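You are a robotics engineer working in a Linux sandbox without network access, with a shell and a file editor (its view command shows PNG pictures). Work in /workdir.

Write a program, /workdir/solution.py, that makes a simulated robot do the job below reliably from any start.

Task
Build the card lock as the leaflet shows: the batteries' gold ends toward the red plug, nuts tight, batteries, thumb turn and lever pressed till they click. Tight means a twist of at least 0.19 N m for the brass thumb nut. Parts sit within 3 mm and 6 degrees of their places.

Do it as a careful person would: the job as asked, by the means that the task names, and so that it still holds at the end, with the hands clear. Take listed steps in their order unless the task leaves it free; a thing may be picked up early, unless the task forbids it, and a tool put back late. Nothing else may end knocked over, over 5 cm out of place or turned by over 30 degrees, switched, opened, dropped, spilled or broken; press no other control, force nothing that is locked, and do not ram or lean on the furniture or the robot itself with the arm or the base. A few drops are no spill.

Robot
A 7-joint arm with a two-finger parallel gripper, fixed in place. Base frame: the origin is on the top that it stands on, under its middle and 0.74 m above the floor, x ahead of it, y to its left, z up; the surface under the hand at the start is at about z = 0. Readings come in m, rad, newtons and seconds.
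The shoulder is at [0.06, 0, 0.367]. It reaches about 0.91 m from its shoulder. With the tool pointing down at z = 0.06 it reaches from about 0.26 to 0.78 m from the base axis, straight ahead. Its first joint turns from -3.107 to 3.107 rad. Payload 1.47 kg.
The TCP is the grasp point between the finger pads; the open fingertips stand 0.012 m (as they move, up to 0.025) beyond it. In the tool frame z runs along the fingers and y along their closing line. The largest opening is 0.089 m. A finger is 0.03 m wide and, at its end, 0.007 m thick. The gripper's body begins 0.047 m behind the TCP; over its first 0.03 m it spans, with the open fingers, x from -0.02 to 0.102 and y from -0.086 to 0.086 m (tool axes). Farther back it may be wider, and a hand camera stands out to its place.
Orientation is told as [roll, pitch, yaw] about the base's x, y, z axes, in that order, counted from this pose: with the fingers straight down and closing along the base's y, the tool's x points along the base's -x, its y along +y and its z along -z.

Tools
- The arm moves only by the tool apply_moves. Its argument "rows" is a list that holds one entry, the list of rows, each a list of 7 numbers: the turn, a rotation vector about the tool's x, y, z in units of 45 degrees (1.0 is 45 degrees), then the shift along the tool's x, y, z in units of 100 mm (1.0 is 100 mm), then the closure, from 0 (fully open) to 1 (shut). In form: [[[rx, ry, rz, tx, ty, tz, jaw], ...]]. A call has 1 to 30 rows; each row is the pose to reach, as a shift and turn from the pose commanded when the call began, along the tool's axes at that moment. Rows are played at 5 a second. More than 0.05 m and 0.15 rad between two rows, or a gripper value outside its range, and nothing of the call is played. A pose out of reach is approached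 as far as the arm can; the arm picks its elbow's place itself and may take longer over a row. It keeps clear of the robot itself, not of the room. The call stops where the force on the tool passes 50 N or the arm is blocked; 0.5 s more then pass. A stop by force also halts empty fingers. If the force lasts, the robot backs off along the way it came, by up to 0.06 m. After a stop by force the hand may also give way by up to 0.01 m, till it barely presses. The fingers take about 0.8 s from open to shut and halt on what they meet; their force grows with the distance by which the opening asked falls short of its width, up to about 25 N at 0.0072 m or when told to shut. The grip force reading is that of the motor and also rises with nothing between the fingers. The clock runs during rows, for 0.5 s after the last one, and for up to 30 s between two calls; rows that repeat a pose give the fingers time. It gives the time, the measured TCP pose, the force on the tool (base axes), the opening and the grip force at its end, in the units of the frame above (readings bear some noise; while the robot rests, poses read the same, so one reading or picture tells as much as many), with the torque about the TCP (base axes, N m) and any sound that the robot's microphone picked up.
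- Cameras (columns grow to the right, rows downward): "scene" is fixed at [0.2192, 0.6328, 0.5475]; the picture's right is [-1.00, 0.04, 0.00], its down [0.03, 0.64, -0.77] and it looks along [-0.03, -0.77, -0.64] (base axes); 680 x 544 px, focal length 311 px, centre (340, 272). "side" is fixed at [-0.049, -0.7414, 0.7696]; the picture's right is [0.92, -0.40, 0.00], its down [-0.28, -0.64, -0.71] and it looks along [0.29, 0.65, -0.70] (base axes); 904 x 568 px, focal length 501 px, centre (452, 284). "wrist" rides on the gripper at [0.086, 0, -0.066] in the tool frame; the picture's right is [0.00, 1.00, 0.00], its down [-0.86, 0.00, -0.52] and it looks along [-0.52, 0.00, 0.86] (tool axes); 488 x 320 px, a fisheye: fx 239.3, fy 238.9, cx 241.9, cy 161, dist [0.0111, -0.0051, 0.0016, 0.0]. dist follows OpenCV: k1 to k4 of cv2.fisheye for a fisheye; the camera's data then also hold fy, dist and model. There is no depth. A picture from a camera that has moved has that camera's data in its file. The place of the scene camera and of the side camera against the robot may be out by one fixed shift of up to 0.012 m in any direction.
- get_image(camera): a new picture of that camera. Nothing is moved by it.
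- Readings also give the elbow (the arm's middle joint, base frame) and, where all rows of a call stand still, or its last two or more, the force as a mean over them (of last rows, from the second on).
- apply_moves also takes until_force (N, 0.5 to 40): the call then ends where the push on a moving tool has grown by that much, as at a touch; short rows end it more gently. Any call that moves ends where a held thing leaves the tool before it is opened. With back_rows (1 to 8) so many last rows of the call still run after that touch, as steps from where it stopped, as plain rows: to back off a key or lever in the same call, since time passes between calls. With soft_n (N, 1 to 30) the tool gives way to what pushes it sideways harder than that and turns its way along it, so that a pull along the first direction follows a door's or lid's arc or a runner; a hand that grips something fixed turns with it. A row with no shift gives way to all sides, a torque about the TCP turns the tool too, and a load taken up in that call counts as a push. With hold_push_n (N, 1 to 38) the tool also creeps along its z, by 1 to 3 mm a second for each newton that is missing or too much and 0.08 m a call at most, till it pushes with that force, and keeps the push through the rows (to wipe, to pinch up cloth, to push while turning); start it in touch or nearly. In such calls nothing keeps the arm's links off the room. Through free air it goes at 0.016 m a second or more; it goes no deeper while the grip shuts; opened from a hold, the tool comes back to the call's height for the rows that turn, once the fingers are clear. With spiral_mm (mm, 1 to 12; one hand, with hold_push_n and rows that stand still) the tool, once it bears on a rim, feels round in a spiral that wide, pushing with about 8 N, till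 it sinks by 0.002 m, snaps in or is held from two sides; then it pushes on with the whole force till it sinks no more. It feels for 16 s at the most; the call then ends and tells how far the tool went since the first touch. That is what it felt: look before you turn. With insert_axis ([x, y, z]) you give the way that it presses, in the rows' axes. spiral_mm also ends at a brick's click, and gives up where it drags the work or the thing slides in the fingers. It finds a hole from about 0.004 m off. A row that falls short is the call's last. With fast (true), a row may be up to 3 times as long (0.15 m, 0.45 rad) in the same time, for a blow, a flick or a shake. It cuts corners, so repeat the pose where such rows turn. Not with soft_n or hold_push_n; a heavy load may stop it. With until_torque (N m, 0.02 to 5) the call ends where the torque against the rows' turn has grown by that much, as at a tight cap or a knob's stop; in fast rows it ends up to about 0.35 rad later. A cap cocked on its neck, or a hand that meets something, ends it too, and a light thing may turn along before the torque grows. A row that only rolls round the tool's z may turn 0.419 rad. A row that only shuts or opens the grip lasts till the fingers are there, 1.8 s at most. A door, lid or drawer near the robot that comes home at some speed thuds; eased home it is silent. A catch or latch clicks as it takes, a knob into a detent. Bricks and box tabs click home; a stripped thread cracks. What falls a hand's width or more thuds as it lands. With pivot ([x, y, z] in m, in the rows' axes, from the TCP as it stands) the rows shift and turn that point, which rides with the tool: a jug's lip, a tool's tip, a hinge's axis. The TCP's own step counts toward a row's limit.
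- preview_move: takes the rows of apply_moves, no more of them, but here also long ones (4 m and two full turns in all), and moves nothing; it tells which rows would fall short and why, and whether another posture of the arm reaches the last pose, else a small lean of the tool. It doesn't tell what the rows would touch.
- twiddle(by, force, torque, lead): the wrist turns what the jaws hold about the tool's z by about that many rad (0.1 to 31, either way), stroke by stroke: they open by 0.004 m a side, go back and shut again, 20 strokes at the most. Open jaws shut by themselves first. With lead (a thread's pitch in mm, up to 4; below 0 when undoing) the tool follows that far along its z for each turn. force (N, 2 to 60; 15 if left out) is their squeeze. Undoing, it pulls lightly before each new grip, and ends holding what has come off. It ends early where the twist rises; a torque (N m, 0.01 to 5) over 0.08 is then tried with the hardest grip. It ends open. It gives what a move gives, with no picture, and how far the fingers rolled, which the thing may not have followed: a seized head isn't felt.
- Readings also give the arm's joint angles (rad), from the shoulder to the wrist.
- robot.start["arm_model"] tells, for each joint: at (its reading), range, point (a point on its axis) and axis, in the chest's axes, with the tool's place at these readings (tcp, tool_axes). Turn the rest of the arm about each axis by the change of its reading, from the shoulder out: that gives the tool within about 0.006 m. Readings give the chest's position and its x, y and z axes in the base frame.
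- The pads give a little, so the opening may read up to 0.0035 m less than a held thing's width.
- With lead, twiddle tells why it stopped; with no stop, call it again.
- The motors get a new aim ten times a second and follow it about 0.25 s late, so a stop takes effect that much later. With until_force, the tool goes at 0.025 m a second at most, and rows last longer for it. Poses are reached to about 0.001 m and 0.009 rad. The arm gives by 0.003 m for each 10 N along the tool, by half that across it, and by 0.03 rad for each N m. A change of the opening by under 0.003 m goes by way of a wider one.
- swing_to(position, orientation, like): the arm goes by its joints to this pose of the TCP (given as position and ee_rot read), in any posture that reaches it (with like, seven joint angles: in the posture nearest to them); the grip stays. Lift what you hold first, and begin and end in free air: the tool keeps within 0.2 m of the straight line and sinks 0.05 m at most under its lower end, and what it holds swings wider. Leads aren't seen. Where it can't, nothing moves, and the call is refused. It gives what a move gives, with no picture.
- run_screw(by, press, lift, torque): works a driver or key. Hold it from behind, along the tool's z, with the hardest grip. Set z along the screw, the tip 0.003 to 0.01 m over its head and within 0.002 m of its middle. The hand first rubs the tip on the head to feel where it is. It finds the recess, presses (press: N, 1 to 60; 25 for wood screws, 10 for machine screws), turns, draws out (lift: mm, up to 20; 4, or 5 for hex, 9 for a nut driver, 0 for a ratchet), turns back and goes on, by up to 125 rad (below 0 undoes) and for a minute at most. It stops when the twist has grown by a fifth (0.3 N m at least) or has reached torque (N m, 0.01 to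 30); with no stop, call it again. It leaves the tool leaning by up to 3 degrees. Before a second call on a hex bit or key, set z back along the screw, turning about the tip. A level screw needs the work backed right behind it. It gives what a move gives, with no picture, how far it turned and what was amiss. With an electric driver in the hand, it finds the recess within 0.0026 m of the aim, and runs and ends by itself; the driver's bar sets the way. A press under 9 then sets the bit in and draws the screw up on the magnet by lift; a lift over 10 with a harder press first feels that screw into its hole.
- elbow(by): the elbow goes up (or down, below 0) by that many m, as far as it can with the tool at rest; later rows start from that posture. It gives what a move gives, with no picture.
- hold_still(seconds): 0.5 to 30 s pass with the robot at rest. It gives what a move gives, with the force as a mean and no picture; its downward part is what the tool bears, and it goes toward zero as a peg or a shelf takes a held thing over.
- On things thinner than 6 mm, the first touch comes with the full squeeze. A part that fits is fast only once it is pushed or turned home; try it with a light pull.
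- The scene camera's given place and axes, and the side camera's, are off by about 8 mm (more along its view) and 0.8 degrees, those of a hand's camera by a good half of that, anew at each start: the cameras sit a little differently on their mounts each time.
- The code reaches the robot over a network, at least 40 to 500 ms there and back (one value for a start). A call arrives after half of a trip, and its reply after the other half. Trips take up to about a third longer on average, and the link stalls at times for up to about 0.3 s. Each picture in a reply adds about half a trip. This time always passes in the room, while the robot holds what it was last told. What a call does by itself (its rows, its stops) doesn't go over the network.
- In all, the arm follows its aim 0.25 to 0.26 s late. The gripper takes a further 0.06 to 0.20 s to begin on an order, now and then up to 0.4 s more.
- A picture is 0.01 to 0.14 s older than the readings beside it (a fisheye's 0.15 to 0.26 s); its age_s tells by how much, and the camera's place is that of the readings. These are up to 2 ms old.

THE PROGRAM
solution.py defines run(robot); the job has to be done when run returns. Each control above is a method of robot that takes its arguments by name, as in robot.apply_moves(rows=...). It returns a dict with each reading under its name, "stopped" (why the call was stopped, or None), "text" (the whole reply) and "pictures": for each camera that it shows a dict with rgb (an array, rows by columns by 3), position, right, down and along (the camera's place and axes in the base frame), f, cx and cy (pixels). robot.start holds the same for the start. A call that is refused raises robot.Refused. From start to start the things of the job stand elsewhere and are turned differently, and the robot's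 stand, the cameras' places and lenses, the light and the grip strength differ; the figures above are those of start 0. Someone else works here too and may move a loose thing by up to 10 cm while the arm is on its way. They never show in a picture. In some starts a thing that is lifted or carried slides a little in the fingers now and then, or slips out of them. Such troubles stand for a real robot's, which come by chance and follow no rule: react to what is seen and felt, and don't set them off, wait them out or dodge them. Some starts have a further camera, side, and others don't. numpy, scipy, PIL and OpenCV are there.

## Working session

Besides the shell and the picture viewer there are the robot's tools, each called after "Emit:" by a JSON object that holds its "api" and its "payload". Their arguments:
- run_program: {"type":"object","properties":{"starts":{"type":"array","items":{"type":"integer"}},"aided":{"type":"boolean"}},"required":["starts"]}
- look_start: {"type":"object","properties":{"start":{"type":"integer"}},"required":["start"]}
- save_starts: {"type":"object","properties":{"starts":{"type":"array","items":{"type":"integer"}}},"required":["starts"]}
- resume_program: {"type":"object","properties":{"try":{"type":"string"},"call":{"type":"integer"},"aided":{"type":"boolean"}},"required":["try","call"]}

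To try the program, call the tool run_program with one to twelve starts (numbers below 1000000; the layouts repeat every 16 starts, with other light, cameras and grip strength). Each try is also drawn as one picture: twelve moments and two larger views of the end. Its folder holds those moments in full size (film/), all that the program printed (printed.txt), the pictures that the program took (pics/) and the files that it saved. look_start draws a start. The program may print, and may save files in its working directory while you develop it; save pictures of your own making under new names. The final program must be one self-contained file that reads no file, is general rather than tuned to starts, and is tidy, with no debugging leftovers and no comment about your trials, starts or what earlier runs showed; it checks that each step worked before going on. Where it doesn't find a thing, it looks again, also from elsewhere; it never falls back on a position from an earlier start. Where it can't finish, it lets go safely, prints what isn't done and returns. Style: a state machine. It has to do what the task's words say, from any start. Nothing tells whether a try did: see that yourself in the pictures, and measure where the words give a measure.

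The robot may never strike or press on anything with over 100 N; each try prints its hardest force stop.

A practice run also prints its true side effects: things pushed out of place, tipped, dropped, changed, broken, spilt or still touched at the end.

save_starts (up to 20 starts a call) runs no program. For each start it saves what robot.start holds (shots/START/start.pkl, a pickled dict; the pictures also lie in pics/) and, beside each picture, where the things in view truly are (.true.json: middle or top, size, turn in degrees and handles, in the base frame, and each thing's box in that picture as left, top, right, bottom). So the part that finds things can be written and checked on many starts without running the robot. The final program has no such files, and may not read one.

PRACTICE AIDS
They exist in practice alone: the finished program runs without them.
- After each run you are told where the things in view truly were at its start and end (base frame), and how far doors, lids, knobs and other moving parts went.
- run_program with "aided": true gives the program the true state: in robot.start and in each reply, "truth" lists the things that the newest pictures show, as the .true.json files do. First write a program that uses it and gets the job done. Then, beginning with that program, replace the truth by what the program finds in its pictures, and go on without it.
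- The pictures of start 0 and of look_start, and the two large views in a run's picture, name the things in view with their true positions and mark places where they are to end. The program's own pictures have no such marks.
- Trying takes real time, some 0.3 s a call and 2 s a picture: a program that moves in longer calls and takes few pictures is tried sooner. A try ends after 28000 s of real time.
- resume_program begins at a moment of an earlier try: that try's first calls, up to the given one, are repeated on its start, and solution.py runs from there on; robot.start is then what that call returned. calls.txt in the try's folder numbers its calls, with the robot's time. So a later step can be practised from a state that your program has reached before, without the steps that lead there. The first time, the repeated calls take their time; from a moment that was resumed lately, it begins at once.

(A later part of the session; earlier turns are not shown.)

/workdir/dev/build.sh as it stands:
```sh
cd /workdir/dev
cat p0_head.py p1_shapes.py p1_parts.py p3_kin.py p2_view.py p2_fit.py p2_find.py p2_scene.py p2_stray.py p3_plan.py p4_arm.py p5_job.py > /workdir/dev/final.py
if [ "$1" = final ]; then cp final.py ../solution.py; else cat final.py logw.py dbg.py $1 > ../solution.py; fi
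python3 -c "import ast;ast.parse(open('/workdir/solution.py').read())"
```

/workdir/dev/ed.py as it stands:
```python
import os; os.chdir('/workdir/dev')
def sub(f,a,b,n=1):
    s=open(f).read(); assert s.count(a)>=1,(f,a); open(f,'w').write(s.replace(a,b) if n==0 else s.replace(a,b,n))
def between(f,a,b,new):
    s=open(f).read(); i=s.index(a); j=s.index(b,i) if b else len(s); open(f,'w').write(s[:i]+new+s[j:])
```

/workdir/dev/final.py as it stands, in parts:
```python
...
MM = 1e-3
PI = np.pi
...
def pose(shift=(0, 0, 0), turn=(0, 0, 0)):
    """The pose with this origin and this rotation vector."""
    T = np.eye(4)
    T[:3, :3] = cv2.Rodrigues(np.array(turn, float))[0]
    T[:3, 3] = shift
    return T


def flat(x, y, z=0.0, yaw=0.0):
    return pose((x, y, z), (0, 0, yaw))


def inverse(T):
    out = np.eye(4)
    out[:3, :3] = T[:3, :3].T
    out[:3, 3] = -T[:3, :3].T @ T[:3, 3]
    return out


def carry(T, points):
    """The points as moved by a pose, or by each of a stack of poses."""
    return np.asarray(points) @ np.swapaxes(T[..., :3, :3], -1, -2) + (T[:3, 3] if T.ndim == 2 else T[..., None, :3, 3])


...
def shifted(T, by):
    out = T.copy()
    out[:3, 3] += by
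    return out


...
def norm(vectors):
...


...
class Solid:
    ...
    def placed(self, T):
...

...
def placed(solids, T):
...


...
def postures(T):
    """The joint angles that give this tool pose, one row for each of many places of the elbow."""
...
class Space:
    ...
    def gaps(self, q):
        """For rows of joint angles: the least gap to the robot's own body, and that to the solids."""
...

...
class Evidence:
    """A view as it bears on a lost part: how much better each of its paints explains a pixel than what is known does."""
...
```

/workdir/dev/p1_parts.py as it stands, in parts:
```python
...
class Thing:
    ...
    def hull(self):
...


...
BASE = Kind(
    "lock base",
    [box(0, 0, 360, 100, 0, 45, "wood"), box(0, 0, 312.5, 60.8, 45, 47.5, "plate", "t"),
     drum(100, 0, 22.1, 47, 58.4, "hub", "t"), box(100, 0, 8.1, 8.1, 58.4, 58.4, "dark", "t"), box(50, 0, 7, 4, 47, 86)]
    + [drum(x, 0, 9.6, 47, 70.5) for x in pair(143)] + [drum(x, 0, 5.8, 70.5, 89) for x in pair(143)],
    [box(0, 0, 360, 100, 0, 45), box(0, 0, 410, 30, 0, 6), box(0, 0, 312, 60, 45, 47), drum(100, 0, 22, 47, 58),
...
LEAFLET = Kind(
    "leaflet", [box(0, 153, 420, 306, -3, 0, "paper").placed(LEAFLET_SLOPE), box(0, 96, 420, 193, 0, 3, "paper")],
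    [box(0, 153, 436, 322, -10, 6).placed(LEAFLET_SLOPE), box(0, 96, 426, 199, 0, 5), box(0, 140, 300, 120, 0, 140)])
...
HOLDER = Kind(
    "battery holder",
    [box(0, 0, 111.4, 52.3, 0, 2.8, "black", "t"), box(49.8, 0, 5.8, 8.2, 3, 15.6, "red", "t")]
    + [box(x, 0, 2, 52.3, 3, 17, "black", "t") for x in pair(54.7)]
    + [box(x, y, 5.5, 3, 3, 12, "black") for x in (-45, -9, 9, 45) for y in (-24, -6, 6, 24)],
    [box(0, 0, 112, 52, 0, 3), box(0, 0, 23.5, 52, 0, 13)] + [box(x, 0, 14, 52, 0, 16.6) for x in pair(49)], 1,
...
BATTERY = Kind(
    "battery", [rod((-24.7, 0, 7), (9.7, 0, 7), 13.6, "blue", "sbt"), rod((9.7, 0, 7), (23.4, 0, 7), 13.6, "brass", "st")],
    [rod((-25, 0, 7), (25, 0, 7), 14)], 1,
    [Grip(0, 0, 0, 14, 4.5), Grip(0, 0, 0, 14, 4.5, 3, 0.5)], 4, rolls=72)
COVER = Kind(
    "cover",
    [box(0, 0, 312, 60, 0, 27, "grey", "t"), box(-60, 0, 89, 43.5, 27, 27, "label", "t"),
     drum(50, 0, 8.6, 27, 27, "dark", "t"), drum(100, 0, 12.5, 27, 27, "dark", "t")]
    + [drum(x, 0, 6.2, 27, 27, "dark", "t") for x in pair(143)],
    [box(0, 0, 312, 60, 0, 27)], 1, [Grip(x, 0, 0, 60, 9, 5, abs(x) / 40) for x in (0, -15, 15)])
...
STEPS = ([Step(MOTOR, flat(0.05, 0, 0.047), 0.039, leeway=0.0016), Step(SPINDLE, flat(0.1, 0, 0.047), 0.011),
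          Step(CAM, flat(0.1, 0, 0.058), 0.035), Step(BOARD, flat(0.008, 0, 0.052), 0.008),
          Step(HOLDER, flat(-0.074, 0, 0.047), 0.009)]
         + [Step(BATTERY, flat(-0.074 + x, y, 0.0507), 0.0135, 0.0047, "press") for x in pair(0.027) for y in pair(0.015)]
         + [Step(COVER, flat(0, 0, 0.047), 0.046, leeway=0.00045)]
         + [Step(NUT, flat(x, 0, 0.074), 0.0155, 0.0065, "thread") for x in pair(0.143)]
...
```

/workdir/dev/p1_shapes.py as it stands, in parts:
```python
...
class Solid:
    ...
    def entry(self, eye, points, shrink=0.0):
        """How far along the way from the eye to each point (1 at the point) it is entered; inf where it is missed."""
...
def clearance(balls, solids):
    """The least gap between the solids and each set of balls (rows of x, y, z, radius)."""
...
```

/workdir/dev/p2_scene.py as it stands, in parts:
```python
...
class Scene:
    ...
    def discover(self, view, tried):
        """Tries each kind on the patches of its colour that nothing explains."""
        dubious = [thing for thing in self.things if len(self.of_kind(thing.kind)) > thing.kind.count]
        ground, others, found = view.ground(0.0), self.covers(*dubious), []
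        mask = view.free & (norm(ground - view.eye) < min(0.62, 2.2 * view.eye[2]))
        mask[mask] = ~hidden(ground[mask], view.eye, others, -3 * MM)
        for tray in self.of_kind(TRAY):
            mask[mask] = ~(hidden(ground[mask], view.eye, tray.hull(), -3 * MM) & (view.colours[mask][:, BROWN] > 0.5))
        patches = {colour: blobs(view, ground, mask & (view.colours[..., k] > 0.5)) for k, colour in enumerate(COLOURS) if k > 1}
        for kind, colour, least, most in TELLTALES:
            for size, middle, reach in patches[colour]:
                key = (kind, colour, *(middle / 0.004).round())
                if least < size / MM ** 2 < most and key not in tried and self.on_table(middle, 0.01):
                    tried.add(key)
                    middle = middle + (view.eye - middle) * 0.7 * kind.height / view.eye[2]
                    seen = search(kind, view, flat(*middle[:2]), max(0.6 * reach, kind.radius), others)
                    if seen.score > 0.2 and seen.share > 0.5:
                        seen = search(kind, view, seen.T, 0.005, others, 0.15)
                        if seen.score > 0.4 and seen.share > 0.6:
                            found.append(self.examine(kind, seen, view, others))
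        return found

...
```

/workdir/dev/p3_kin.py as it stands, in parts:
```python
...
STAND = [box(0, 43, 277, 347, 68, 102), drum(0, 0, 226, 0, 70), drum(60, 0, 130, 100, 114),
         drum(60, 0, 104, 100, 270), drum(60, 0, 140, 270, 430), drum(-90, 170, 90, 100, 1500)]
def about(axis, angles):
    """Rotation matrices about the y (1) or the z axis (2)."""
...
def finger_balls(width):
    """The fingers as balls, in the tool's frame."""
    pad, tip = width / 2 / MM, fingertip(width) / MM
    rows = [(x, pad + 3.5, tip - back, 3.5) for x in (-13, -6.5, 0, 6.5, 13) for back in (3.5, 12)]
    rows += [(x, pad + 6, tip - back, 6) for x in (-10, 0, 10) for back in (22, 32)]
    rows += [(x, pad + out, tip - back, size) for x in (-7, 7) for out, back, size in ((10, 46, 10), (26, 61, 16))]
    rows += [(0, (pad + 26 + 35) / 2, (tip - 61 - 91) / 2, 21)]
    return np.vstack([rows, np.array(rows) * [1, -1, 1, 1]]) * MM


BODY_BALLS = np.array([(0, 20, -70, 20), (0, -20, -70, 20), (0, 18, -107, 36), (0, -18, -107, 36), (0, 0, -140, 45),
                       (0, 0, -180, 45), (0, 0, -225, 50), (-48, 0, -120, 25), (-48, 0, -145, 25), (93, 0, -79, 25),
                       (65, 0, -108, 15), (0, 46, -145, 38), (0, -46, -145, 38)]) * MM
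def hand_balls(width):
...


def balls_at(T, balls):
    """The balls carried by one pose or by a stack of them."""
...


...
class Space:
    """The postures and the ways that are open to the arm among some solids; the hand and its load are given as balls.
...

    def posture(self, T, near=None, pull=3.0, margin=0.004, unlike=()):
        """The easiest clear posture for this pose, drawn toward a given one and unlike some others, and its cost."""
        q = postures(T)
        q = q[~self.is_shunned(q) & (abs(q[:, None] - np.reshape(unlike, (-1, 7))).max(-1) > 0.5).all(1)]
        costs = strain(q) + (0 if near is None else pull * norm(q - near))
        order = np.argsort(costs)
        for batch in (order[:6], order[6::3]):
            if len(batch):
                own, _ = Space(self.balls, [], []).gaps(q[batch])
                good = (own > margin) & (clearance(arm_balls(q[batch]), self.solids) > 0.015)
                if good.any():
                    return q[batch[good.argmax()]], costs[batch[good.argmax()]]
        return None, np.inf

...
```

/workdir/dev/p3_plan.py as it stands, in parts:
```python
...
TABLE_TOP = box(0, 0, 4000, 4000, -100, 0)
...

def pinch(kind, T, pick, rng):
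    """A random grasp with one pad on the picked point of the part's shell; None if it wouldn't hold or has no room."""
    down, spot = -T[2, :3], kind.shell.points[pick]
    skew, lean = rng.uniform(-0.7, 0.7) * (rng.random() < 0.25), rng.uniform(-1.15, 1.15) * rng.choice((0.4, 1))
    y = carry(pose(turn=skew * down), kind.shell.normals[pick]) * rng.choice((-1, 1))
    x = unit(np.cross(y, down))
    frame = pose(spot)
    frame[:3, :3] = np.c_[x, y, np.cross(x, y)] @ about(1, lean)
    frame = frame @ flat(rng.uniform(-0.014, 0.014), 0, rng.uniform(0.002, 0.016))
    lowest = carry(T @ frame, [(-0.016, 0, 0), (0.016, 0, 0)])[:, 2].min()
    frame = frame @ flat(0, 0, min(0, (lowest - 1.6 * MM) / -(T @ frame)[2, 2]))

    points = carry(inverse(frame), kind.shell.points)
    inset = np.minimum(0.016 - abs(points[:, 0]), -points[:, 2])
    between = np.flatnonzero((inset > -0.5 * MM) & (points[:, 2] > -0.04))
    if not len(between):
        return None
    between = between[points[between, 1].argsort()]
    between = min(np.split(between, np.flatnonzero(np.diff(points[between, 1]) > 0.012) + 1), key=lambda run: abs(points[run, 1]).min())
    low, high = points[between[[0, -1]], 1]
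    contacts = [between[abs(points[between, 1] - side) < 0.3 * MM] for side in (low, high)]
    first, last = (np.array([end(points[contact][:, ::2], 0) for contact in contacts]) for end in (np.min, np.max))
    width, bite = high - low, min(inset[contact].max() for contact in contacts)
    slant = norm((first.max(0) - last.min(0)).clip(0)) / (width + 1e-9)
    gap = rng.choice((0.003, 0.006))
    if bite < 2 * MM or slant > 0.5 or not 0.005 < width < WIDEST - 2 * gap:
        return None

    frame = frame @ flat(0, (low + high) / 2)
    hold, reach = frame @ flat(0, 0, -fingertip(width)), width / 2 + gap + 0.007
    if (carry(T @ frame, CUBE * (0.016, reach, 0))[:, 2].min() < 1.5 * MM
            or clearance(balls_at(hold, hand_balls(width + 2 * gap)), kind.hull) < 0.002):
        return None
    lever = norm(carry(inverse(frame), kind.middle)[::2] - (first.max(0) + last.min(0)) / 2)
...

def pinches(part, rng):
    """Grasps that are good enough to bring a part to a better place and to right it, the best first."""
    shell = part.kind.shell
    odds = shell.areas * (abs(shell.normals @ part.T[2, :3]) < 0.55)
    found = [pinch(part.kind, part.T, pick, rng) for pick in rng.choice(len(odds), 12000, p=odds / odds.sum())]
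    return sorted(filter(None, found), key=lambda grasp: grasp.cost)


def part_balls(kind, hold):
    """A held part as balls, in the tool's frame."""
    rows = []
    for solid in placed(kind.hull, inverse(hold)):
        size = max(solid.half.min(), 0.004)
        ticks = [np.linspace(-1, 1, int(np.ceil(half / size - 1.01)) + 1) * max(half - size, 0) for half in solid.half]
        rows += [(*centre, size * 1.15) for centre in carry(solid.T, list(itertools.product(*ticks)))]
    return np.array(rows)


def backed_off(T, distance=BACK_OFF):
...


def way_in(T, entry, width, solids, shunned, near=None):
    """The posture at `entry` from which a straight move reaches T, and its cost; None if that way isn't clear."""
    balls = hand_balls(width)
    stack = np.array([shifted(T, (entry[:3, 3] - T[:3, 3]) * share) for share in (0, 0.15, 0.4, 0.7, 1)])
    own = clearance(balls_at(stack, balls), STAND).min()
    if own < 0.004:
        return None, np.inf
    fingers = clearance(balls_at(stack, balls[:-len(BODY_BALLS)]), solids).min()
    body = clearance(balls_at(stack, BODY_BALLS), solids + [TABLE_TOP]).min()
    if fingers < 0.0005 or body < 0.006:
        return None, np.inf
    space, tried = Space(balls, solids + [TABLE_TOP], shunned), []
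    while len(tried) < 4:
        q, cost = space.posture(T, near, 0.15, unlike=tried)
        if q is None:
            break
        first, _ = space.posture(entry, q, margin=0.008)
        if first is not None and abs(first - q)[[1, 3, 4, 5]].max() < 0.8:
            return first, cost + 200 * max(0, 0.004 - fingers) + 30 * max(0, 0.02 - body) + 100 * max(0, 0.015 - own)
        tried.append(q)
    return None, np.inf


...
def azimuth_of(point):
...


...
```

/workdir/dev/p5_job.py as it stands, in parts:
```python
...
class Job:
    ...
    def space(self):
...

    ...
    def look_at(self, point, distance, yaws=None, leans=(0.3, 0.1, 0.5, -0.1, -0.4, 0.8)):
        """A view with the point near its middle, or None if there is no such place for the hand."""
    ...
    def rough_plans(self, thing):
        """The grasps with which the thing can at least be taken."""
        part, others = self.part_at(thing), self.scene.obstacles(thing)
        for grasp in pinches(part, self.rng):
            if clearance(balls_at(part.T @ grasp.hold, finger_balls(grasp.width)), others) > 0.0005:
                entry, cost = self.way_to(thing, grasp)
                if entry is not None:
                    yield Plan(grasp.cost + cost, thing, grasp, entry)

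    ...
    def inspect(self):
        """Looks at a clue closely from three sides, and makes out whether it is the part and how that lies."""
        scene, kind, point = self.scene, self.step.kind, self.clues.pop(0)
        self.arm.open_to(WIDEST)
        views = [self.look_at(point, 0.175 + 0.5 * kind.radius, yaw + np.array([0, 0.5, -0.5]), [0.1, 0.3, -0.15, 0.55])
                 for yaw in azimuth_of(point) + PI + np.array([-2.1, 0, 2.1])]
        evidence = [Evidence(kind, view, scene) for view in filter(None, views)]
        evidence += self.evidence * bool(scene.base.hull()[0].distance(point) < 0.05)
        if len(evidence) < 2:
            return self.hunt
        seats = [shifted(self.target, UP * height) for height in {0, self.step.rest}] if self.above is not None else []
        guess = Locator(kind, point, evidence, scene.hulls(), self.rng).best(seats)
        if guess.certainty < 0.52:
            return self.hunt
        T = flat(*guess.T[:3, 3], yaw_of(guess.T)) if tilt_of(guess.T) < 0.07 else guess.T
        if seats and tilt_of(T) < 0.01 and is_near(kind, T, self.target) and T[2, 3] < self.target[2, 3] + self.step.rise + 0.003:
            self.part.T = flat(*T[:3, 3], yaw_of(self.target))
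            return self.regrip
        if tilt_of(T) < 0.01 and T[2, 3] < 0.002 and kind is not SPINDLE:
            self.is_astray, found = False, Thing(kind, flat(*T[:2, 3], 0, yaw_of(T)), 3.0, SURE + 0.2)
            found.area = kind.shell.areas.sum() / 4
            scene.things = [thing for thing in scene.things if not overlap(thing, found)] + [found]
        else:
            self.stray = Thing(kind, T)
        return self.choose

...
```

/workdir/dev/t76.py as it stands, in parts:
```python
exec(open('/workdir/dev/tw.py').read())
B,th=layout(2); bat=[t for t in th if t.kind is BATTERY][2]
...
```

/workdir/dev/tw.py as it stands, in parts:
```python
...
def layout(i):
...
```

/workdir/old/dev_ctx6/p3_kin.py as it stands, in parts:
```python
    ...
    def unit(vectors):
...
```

View /workdir/v/a.png

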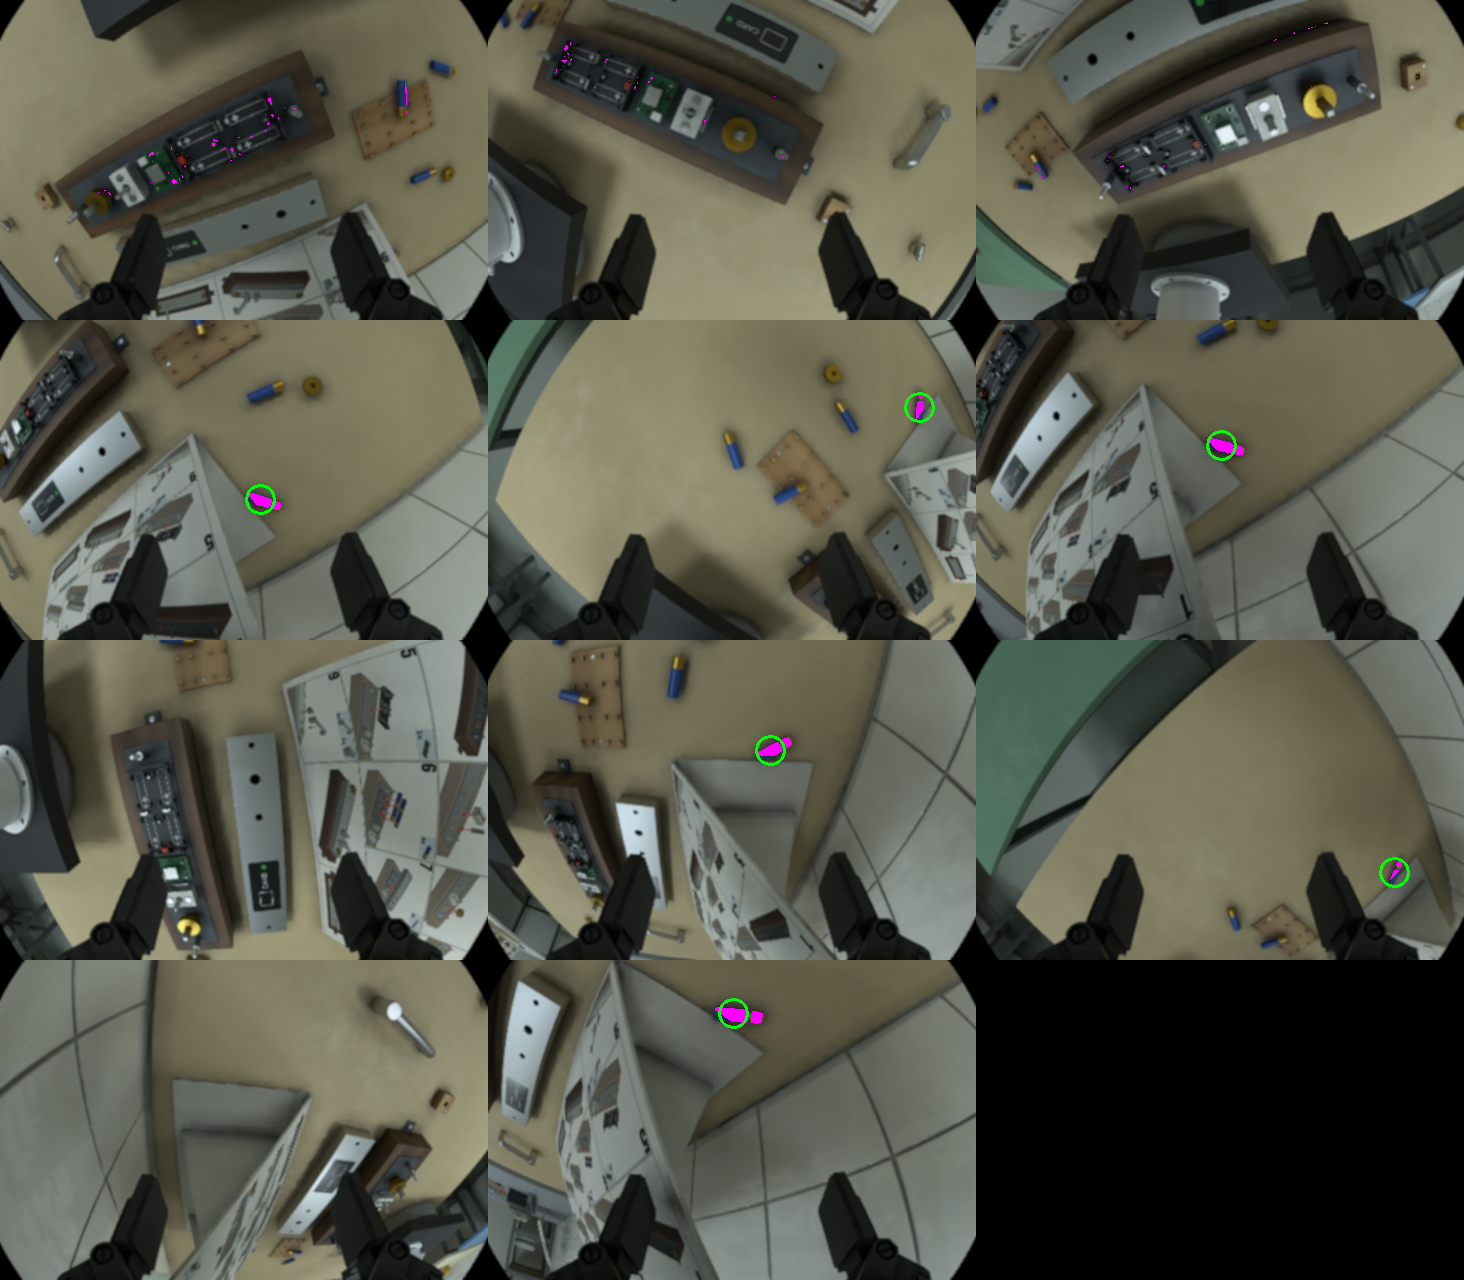

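```bash
cd /workdir/dev; python3 - <<'E'
exec(open('/workdir/dev/ed.py').read())
between('p3_plan.py','def pinch(kind, T, pick, rng):','    points = carry(inverse(frame), kind.shell.points)','''def pinch(kind, T, recipe):
    """A grasp with one pad on the point of the part's shell that the recipe names; None if it wouldn't hold."""
    pick, (flip, skew, lean, aside, depth, gap) = norm(kind.shell.points - recipe[:3]).argmin(), recipe[3:]
    down, gap = -T[2, :3], max(gap, 0.002)
    y = carry(pose(turn=skew * down), kind.shell.normals[pick]) * np.sign(flip)
    if abs(y @ down) > 0.6 or abs(lean) > 1.2:
        return None
    x = unit(np.cross(y, down))
    frame = pose(kind.shell.points[pick])
    frame[:3, :3] = np.c_[x, y, np.cross(x, y)] @ about(1, lean)
    frame = frame @ flat(aside, 0, depth)
    lowest = carry(T @ frame, [(-0.016, 0, 0), (0.016, 0, 0)])[:, 2].min()
    frame = frame @ flat(0, 0, min(0, (lowest - 1.6 * MM) / -(T @ frame)[2, 2]))

''')
sub('p3_plan.py',"    gap = rng.choice((0.003, 0.006))\n","")
between('p3_plan.py','def pinches(part, rng):','def part_balls','''def pinches(part, solids, rng):
    """Grasps that are good enough to bring a part to a better place and to right it, the best first.
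    They are drawn at random, and those that are cheap and have room are varied further."""
    shell, count, found = part.kind.shell, 5000, []
    odds = shell.areas * (abs(shell.normals @ part.T[2, :3]) < 0.55)
    recipes = np.c_[rng.choice(shell.points, count, p=odds / odds.sum()),
                    rng.uniform((-1, -0.7, -1.15, -0.014, 0.002, 0.003), (1, 0.7, 1.15, 0.014, 0.016, 0.007), (count, 6))]
    recipes[:, 4:6] *= rng.choice((0.1, 0.4, 1, 1), (count, 2))
    for spread in (1, 0.7, 0.5, 0.3, 0):
        for recipe in recipes:
            grasp = pinch(part.kind, part.T, recipe)
            if grasp:
                lack = max(0, 0.001 - min(room_at(part.T @ grasp.hold, grasp.opening, solids)))
                found.append((grasp.cost + lack / (0.5 * MM), lack, grasp, recipe))
        found.sort(key=lambda row: row[0])
        recipes = np.repeat(np.reshape([row[3] for row in found[:round(20 + 150 * spread)]], (-1, 9)), 10, 0)
        recipes += spread * rng.normal(size=recipes.shape) * (0.003, 0.003, 0.003, 0, 0.15, 0.2, 0.004, 0.003, 0.001)
    return [grasp for _, lack, grasp, _ in found if lack < 0.001]


''')
between('p3_plan.py','def way_in(T','    space, tried =','''def room_at(poses, width, solids):
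    """How much more room than they need there is for the hand by the robot, for the fingers, and for the hand's body."""
    balls = balls_at(poses, hand_balls(width))
    return (clearance(balls, STAND).min() - 0.003, clearance(balls[..., :-len(BODY_BALLS), :], solids).min() - 0.0005,
            clearance(balls[..., -len(BODY_BALLS):, :], solids + [TABLE_TOP]).min() - 0.006)


def way_in(T, entry, width, solids, shunned, near=None):
    """The posture at `entry` from which a straight move reaches T, and its cost; None if that way isn't clear."""
    stack = np.array([shifted(T, (entry[:3, 3] - T[:3, 3]) * share) for share in (0, 0.15, 0.4, 0.7, 1)])
    room = np.array(room_at(stack, width, solids))
    if room.min() < 0:
        return None, np.inf
''')
sub('p3_plan.py',"space, tried = Space(balls, solids","space, tried = Space(hand_balls(width), solids")
sub('p3_plan.py',"q, cost = space.posture(T, near, 0.15, unlike=tried)","q, cost = space.posture(T, near, 0.15, unlike=tried)")
sub('p3_plan.py',"return first, cost + 200 * max(0, 0.004 - fingers) + 30 * max(0, 0.02 - body) + 100 * max(0, 0.015 - own)","return first, cost + ((0.012, 0.0035, 0.014) - room).clip(0) @ (100, 200, 30)")
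sub('p3_kin.py',"pull=3.0, margin=0.004","pull=3.0, margin=0.003")
sub('p5_job.py',"for grasp in pinches(part, self.rng):","for grasp in pinches(part, others, self.rng):")
between('p5_job.py',"        views = [self.look_at(point, 0.175","        evidence += self.evidence *",'''        views = (self.look_at(point, distance + 0.5 * kind.radius, azimuth_of(point) + yaw + np.array([0, 0.5, -0.5]),
                              [0.1, 0.3, -0.15, 0.55, 0.9])
                 for distance in (0.175, 0.24, 0.32) for yaw in (1.05, PI, -1.05, 0, -2.1, 2.1))
        evidence = [Evidence(kind, view, scene) for view in itertools.islice(filter(None, views), 3)]
''')
E
grep -n "def clearance" -A8 p1_shapes.py; export OMP_NUM_THREADS=1 OPENBLAS_NUM_THREADS=1; sed -i 's/C=\[c for c in calls(.026_start64.).*/C=[pickle.load(open("\/workdir\/runs\/026_start64\/calls.pkl","rb"))]/' t75.py; (timeout 400 python3 t75.py 2 4 0 1 3 5 6 7 > /tmp/o1 2>&1 & timeout 400 python3 t75.py 8 9 10 11 12 13 14 15 > /tmp/o2 2>&1; wait); cat /tmp/o1 /tmp/o2
```

```text
122:def clearance(balls, solids):
123-    """The least gap between the solids and each set of balls (rows of x, y, z, radius)."""
124-    gap = np.full(balls.shape[:-2], 1.0)
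125-    low, high = balls.reshape(-1, 4).min(0), balls.reshape(-1, 4).max(0)
126-    for solid in solids:
127-        outside = np.maximum(low[:3] - solid.T[:3, 3], solid.T[:3, 3] - high[:3]).clip(0)
128-        if norm(outside) < norm(solid.half) + high[3] + 0.05:
129-            gap = np.minimum(gap, (solid.distance(balls[..., :3]) - balls[..., 3]).min(-1))
130-    return gap
2 ['reader board ROUGH [ 69. 245.] c2.2 w24 lean25 7s', 'battery holder ROUGH [179.  79.] c1.4 w14 lean19 8s', 'battery - [151. -58.]  12s']
4 ['battery holder ROUGH [190.  60.] c1.3 w15 lean8 8s', 'battery ROUGH [509. 105.] c1.0 w50 lean9 9s']
0 ['battery ROUGH [187. 188.] c1.3 w50 lean8 10s', 'nut ROUGH [ 152. -114.] c1.5 w24 lean23 26s']
1 ['cam ROUGH [ 440. -645.] c0.8 w32 lean10 25s']
3 ['battery holder ROUGH [201.  65.] c1.2 w14 lean30 9s', 'battery ROUGH [166. 203.] c0.8 w50 lean6 10s']
5 ['battery ROUGH [151. 237.] c0.9 w50 lean4 23s', 'battery ROUGH [ 162. -129.] c1.4 w50 lean9 13s']
6 ['battery holder ROUGH [183.  53.] c1.5 w14 lean9 8s']
7 ['battery ROUGH [172.  -6.] c3.6 w51 lean25 11s', 'nut ROUGH [ 329. -665.] c0.6 w24 lean1 18s']
8 ['battery ROUGH [355. -98.] c0.5 w50 lean0 23s', 'battery ROUGH [130. 258.] c0.6 w50 lean1 11s', 'lever ROUGH [ 457. -637.] c0.8 w16 lean8 7s']
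9 ['battery holder ROUGH [179. 166.] c1.0 w15 lean1 8s', 'nut ROUGH [476. 101.] c1.0 w24 lean13 18s']
10 ['battery holder ROUGH [163. 142.] c1.1 w14 lean1 8s', 'nut ROUGH [519. 100.] c0.7 w24 lean6 17s']
11 ['battery ROUGH [574. 340.] c2.0 w50 lean12 12s', 'nut ROUGH [175. -27.] c1.5 w24 lean7 25s']
12 []
13 ['battery ROUGH [785. 144.] c0.7 w50 lean10 14s']
14 ['motor unit ROUGH [170. -82.] c1.8 w26 lean26 14s', 'cam ROUGH [ 529. -101.] c1.0 w32 lean2 18s']
15 ['battery holder ROUGH [192. 144.] c1.1 w14 lean0 9s']
```

```bash
cd /workdir/dev; cat > t85.py <<'E'
exec(open('/workdir/dev/tw.py').read())
B,th=layout(2); bat=[t for t in th if t.kind is BATTERY][2]
others=[s for t in th if t is not bat and t.kind in(BASE,LEAFLET,COVER) for s in t.hull()]+placed(HOLDER.hull,B@STEPS[4].seat)
src=open('p3_plan.py').read(); exec(src[src.index('def pinches'):src.index('def part_balls')].replace('return [grasp for _, lack, grasp, _ in found if lack < 0.001]','return found'))
for seed in range(2):
  F=pinches(bat,others,np.random.default_rng(seed)); print(len(F),sum(f[1]<.001 for f in F))
  for c,lack,g,r in F[:3]:
    T=bat.T@g.hold; print(f'{c:.1f} {lack*1e3:.1f} w{g.width*1e3:.0f}',r[3:6],r[6:]*1e3,np.array(room_at(T,g.opening,others))*1e3,T[:3,2],T[:3,0],len(postures(T)))
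    b=balls_at(T,hand_balls(g.opening)); 
    for name,S in (('stand',STAND),('others',others)):
        d=np.array([s.distance(b[:,:3])-b[:,3] for s in S]); i=np.unravel_index(d.argmin(),d.shape); print('    ',name,i[0],(hand_balls(g.opening)[i[1]]*1e3).round(),(b[i[1],:3]*1e3).round(),round(d.min()*1e3,1))
E
timeout 200 python3 t85.py
```

```text
2858 0
7.3 1.9 w49 [-0.23 -0.63 -0.16] [-13.19  18.93   5.9 ] [-0.88 -0.86 -0.57] [-0.16  0.   -0.99] [ 0.99 -0.   -0.16] 191
     stand 0 [ -7.  56. -40.  16.] [ 157. -114.   68.] 2.1
     others 4 [  7.  40. -25.  10.] [168. -98.  51.] -0.4
8.2 2.2 w49 [-0.82 -0.62 -0.14] [-8.26 11.21  9.14] [-1.24 -0.46  0.31] [-0.14  0.   -0.99] [ 0.99 -0.01 -0.14] 166
     stand 0 [ -7.  60. -42.  16.] [ 156. -118.   69.] 1.8
     others 4 [ 10. -40. -13.   6.] [170. -19.  38.] 0.0
10.2 3.3 w49 [-0.36 -0.63 -0.16] [-10.62   8.02   3.06] [-2.27 -0.63 -0.41] [-0.16 -0.   -0.99] [ 0.99  0.01 -0.16] 183
     stand 0 [ -7. -53. -39.  16.] [155.  -5.  66.] 0.7
     others 4 [  7.  37. -24.  10.] [167. -95.  49.] -0.1
2906 0
7.7 2.1 w49 [ 0.65 -0.62 -0.17] [16.64 12.07  7.62] [-0.47 -0.7  -1.07] [-0.16  0.   -0.99] [ 0.99 -0.01 -0.16] 203
     stand 0 [ -7.  58. -41.  16.] [ 157. -116.   68.] 2.5
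     others 4 [  7.  42. -26.  10.] [ 168. -100.   51.] -0.2
7.7 2.1 w49 [-0.87 -0.63 -0.16] [-8.41 10.78  5.45] [-0.71 -1.06 -0.63] [-0.16  0.   -0.99] [ 0.99 -0.   -0.16] 194
     stand 0 [ -7.  56. -40.  16.] [ 157. -114.   67.] 2.3
     others 4 [  7.  40. -25.  10.] [168. -98.  50.] -0.6
9.3 2.8 w48 [ 0.77 -0.64 -0.17] [17.22 10.73  4.44] [-1.11 -1.76 -0.32] [-0.16 -0.   -0.99] [ 0.99  0.01 -0.16] 199
     stand 0 [ -7. -55. -40.  16.] [156.  -3.  67.] 1.9
     others 4 [  7.  39. -25.  10.] [169. -96.  50.] -1.3
```

```bash
cd /workdir/dev; python3 - <<'E'
exec(open('/workdir/dev/ed.py').read())
sub('p3_kin.py',"    rows += [(x, pad + out, tip - back, size) for x in (-7, 7) for out, back, size in ((10, 46, 10), (26, 61, 16))]\n    rows += [(0, (pad + 26 + 35) / 2, (tip - 61 - 91) / 2, 21)]",
"    rows += [(x, pad + 10, tip - 46, 10) for x in (-6, 6)] + [(x, pad + 26, tip - 61, 16) for x in (-4, 4)]\n    rows += [(0, (pad + 26 + 35) / 2, (tip - 61 - 91) / 2, 20)]")
E
timeout 200 python3 t85.py | head -9; timeout 200 python3 t75.py 2
```

```text
2856 0
7.4 1.8 w49 [ 0.49 -0.64 -0.16] [16.4   9.08  2.8 ] [ 1.02  0.07 -0.8 ] [-0.16 -0.   -0.99] [ 0.99  0.01 -0.16] 195
     stand 0 [ -4. -53. -39.  16.] [158.  -5.  66.] 4.0
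     others 4 [  6.  37. -24.  10.] [166. -95.  50.] 0.6
7.8 1.9 w49 [-0.23 -0.62 -0.1 ] [-11.82   6.42   7.29] [ 0.14  0.46 -0.94] [-0.1   0.   -0.99] [ 0.99 -0.01 -0.1 ] 152
     stand 0 [ -4.  58. -41.  16.] [ 158. -116.   67.] 3.1
     others 4 [ 10. -38. -12.   6.] [169. -20.  37.] 1.0
7.9 2.1 w48 [-0.23 -0.64 -0.17] [-13.19  19.76   5.8 ] [ 0.99  0.36 -1.1 ] [-0.17 -0.   -0.99] [ 0.99  0.01 -0.17] 201
     stand 0 [ -4. -56. -40.  16.] [158.  -2.  67.] 4.0
2 ['reader board ROUGH [ 69. 245.] c2.2 w16 lean39 6s', 'battery holder ROUGH [179.  79.] c1.4 w14 lean22 7s', 'battery - [151. -58.]  10s']
```

```bash
cd /workdir/dev; python3 - <<'E'
exec(open('/workdir/dev/ed.py').read())
sub('p3_plan.py',"solids + [TABLE_TOP]).min() - 0.006)","solids + [TABLE_TOP]).min() - 0.004)")
sub('p3_plan.py',"((0.012, 0.0035, 0.014) - room)","((0.012, 0.0035, 0.016) - room)")
E
cat >> t85.py <<'E'
  ok=[g for c,lack,g,r in F if lack<.001]; res=[way_in(bat.T@g.hold,backed_off(bat.T@g.hold),g.opening,others,[]) for g in ok]
  print('ways',len(ok),sum(q is not None for q,c in res),[(q,round(c,1)) for q,c in res if q is not None][:2])
  for g in ok[:3]:
    T=bat.T@g.hold; sp=Space(hand_balls(g.opening),others,[]); q=postures(T); own,_=sp.gaps(q); print('  stack',np.array(room_at(np.array([backed_off(T,d) for d in (0,.01,.024,.042,.06)]),g.opening,others))*1e3,'own',own.max()*1e3,'entry',sp.gaps(postures(backed_off(T)))[0].max()*1e3)
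E
timeout 200 python3 t85.py | grep -v "^     "
```

```text
2764 5
4.6 0.6 w49 [-0.92 -0.62 -0.16] [-11.42  11.39   6.79] [0.4  1.54 0.48] [-0.16  0.   -0.99] [ 0.99 -0.01 -0.16] 193
4.9 0.6 w48 [-0.23 -0.64 -0.17] [-13.19  19.76   5.8 ] [0.99 0.36 0.9 ] [-0.17 -0.   -0.99] [ 0.99  0.01 -0.17] 201
5.0 0.8 w48 [-0.92 -0.64 -0.15] [-12.23  12.25   6.88] [0.2  0.91 1.96] [-0.15 -0.   -0.99] [ 0.99  0.01 -0.15] 166
ways 5 0 []
  stack [0.4  0.32 0.48] own 3.403485653548789 entry 7.584724804817675
  stack [ 0.99 -0.36  0.9 ] own 3.9937863504067512 entry 8.249419587122334
  stack [0.2  0.02 1.96] own 3.198098318481748 entry 7.365673933007414
2912 4
3.6 0.1 w49 [ 0.65 -0.63 -0.15] [12.59 16.78  6.78] [1.03 0.93 1.82] [-0.15 -0.   -0.99] [ 0.99  0.   -0.15] 177
5.1 0.8 w49 [ 0.65 -0.62 -0.17] [12.97 16.5   6.57] [1.04 1.2  0.22] [-0.17  0.   -0.99] [ 0.99 -0.   -0.17] 200
5.2 0.9 w49 [ 0.65 -0.63 -0.16] [12.19 17.02  6.75] [0.1  1.99 0.73] [-0.16  0.   -0.99] [ 0.99 -0.   -0.16] 190
ways 4 2 [(array([ 0.44,  0.25, -1.  ,  2.85, -2.7 , -0.31,  2.15]), np.float64(3.1)), (array([ 0.45,  0.28, -0.99,  2.84, -2.68, -0.33,  2.15]), np.float64(3.0))]
  stack [1.03 0.04 1.82] own 4.0341426511142435 entry 8.027827736863783
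  stack [1.04 0.07 0.22] own 4.041891761629789 entry 8.19016672322204
  stack [0.1  1.23 0.73] own 3.095273008332126 entry 7.111879764633431
```

```bash
cd /workdir/dev; python3 - <<'E'
exec(open('/workdir/dev/ed.py').read())
sub('p3_plan.py',"space.posture(entry, q, margin=0.008)","space.posture(entry, q, margin=0.006)")
sub('p3_plan.py',"""                lack = max(0, 0.001 - min(room_at(part.T @ grasp.hold, grasp.opening, solids)))
""","""                way = np.array([backed_off(part.T @ grasp.hold, back) for back in (0, 0.009, 0.024)])
                lack = max(0, 0.001 - min(room_at(way, grasp.opening, solids)))
""")
sub('p3_plan.py',"for spread in (1, 0.7, 0.5, 0.3, 0):","for spread in (1, 0.7, 0.4, 0.25, 0.15, 0.1, 0):")
E
sed -i 's/range(2)/range(4)/' t85.py; time timeout 300 python3 t85.py | grep "^ways"; bash build.sh drops.py; python3 lint.py | grep -v "unused local"
```

```text
ways 27 27 [(array([ 0.46,  0.25, -1.03,  2.86, -2.67, -0.3 ,  2.11]), np.float64(3.0)), (array([ 0.44,  0.25, -1.  ,  2.85, -2.7 , -0.31,  2.15]), np.float64(3.0))]
ways 43 43 [(array([ 0.45,  0.27, -1.  ,  2.85, -2.69, -0.32,  2.15]), np.float64(3.0)), (array([ 0.44,  0.25, -1.  ,  2.86, -2.7 , -0.31,  2.15]), np.float64(3.0))]
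ways 7 7 [(array([ 0.47,  0.26, -1.03,  2.86, -2.67, -0.31,  2.11]), np.float64(3.1)), (array([ 0.44,  0.25, -1.  ,  2.86, -2.7 , -0.31,  2.15]), np.float64(3.1))]
ways 32 32 [(array([ 0.46,  0.27, -1.01,  2.84, -2.68, -0.33,  2.15]), np.float64(2.9)), (array([ 0.44,  0.25, -1.  ,  2.86, -2.7 , -0.3 ,  2.15]), np.float64(3.0))]
unused globals []
attrs never read []
attrs never set ['MARGIN', 'Refused', 'TRAVEL', 'binary_erosion', 'default_rng', 'equations', 'findall', 'get_image', 'label', 'start']
long lines 48 max 144 lines 2084
real	0m43.793s
user	0m43.888s
sys	0m0.088s
```

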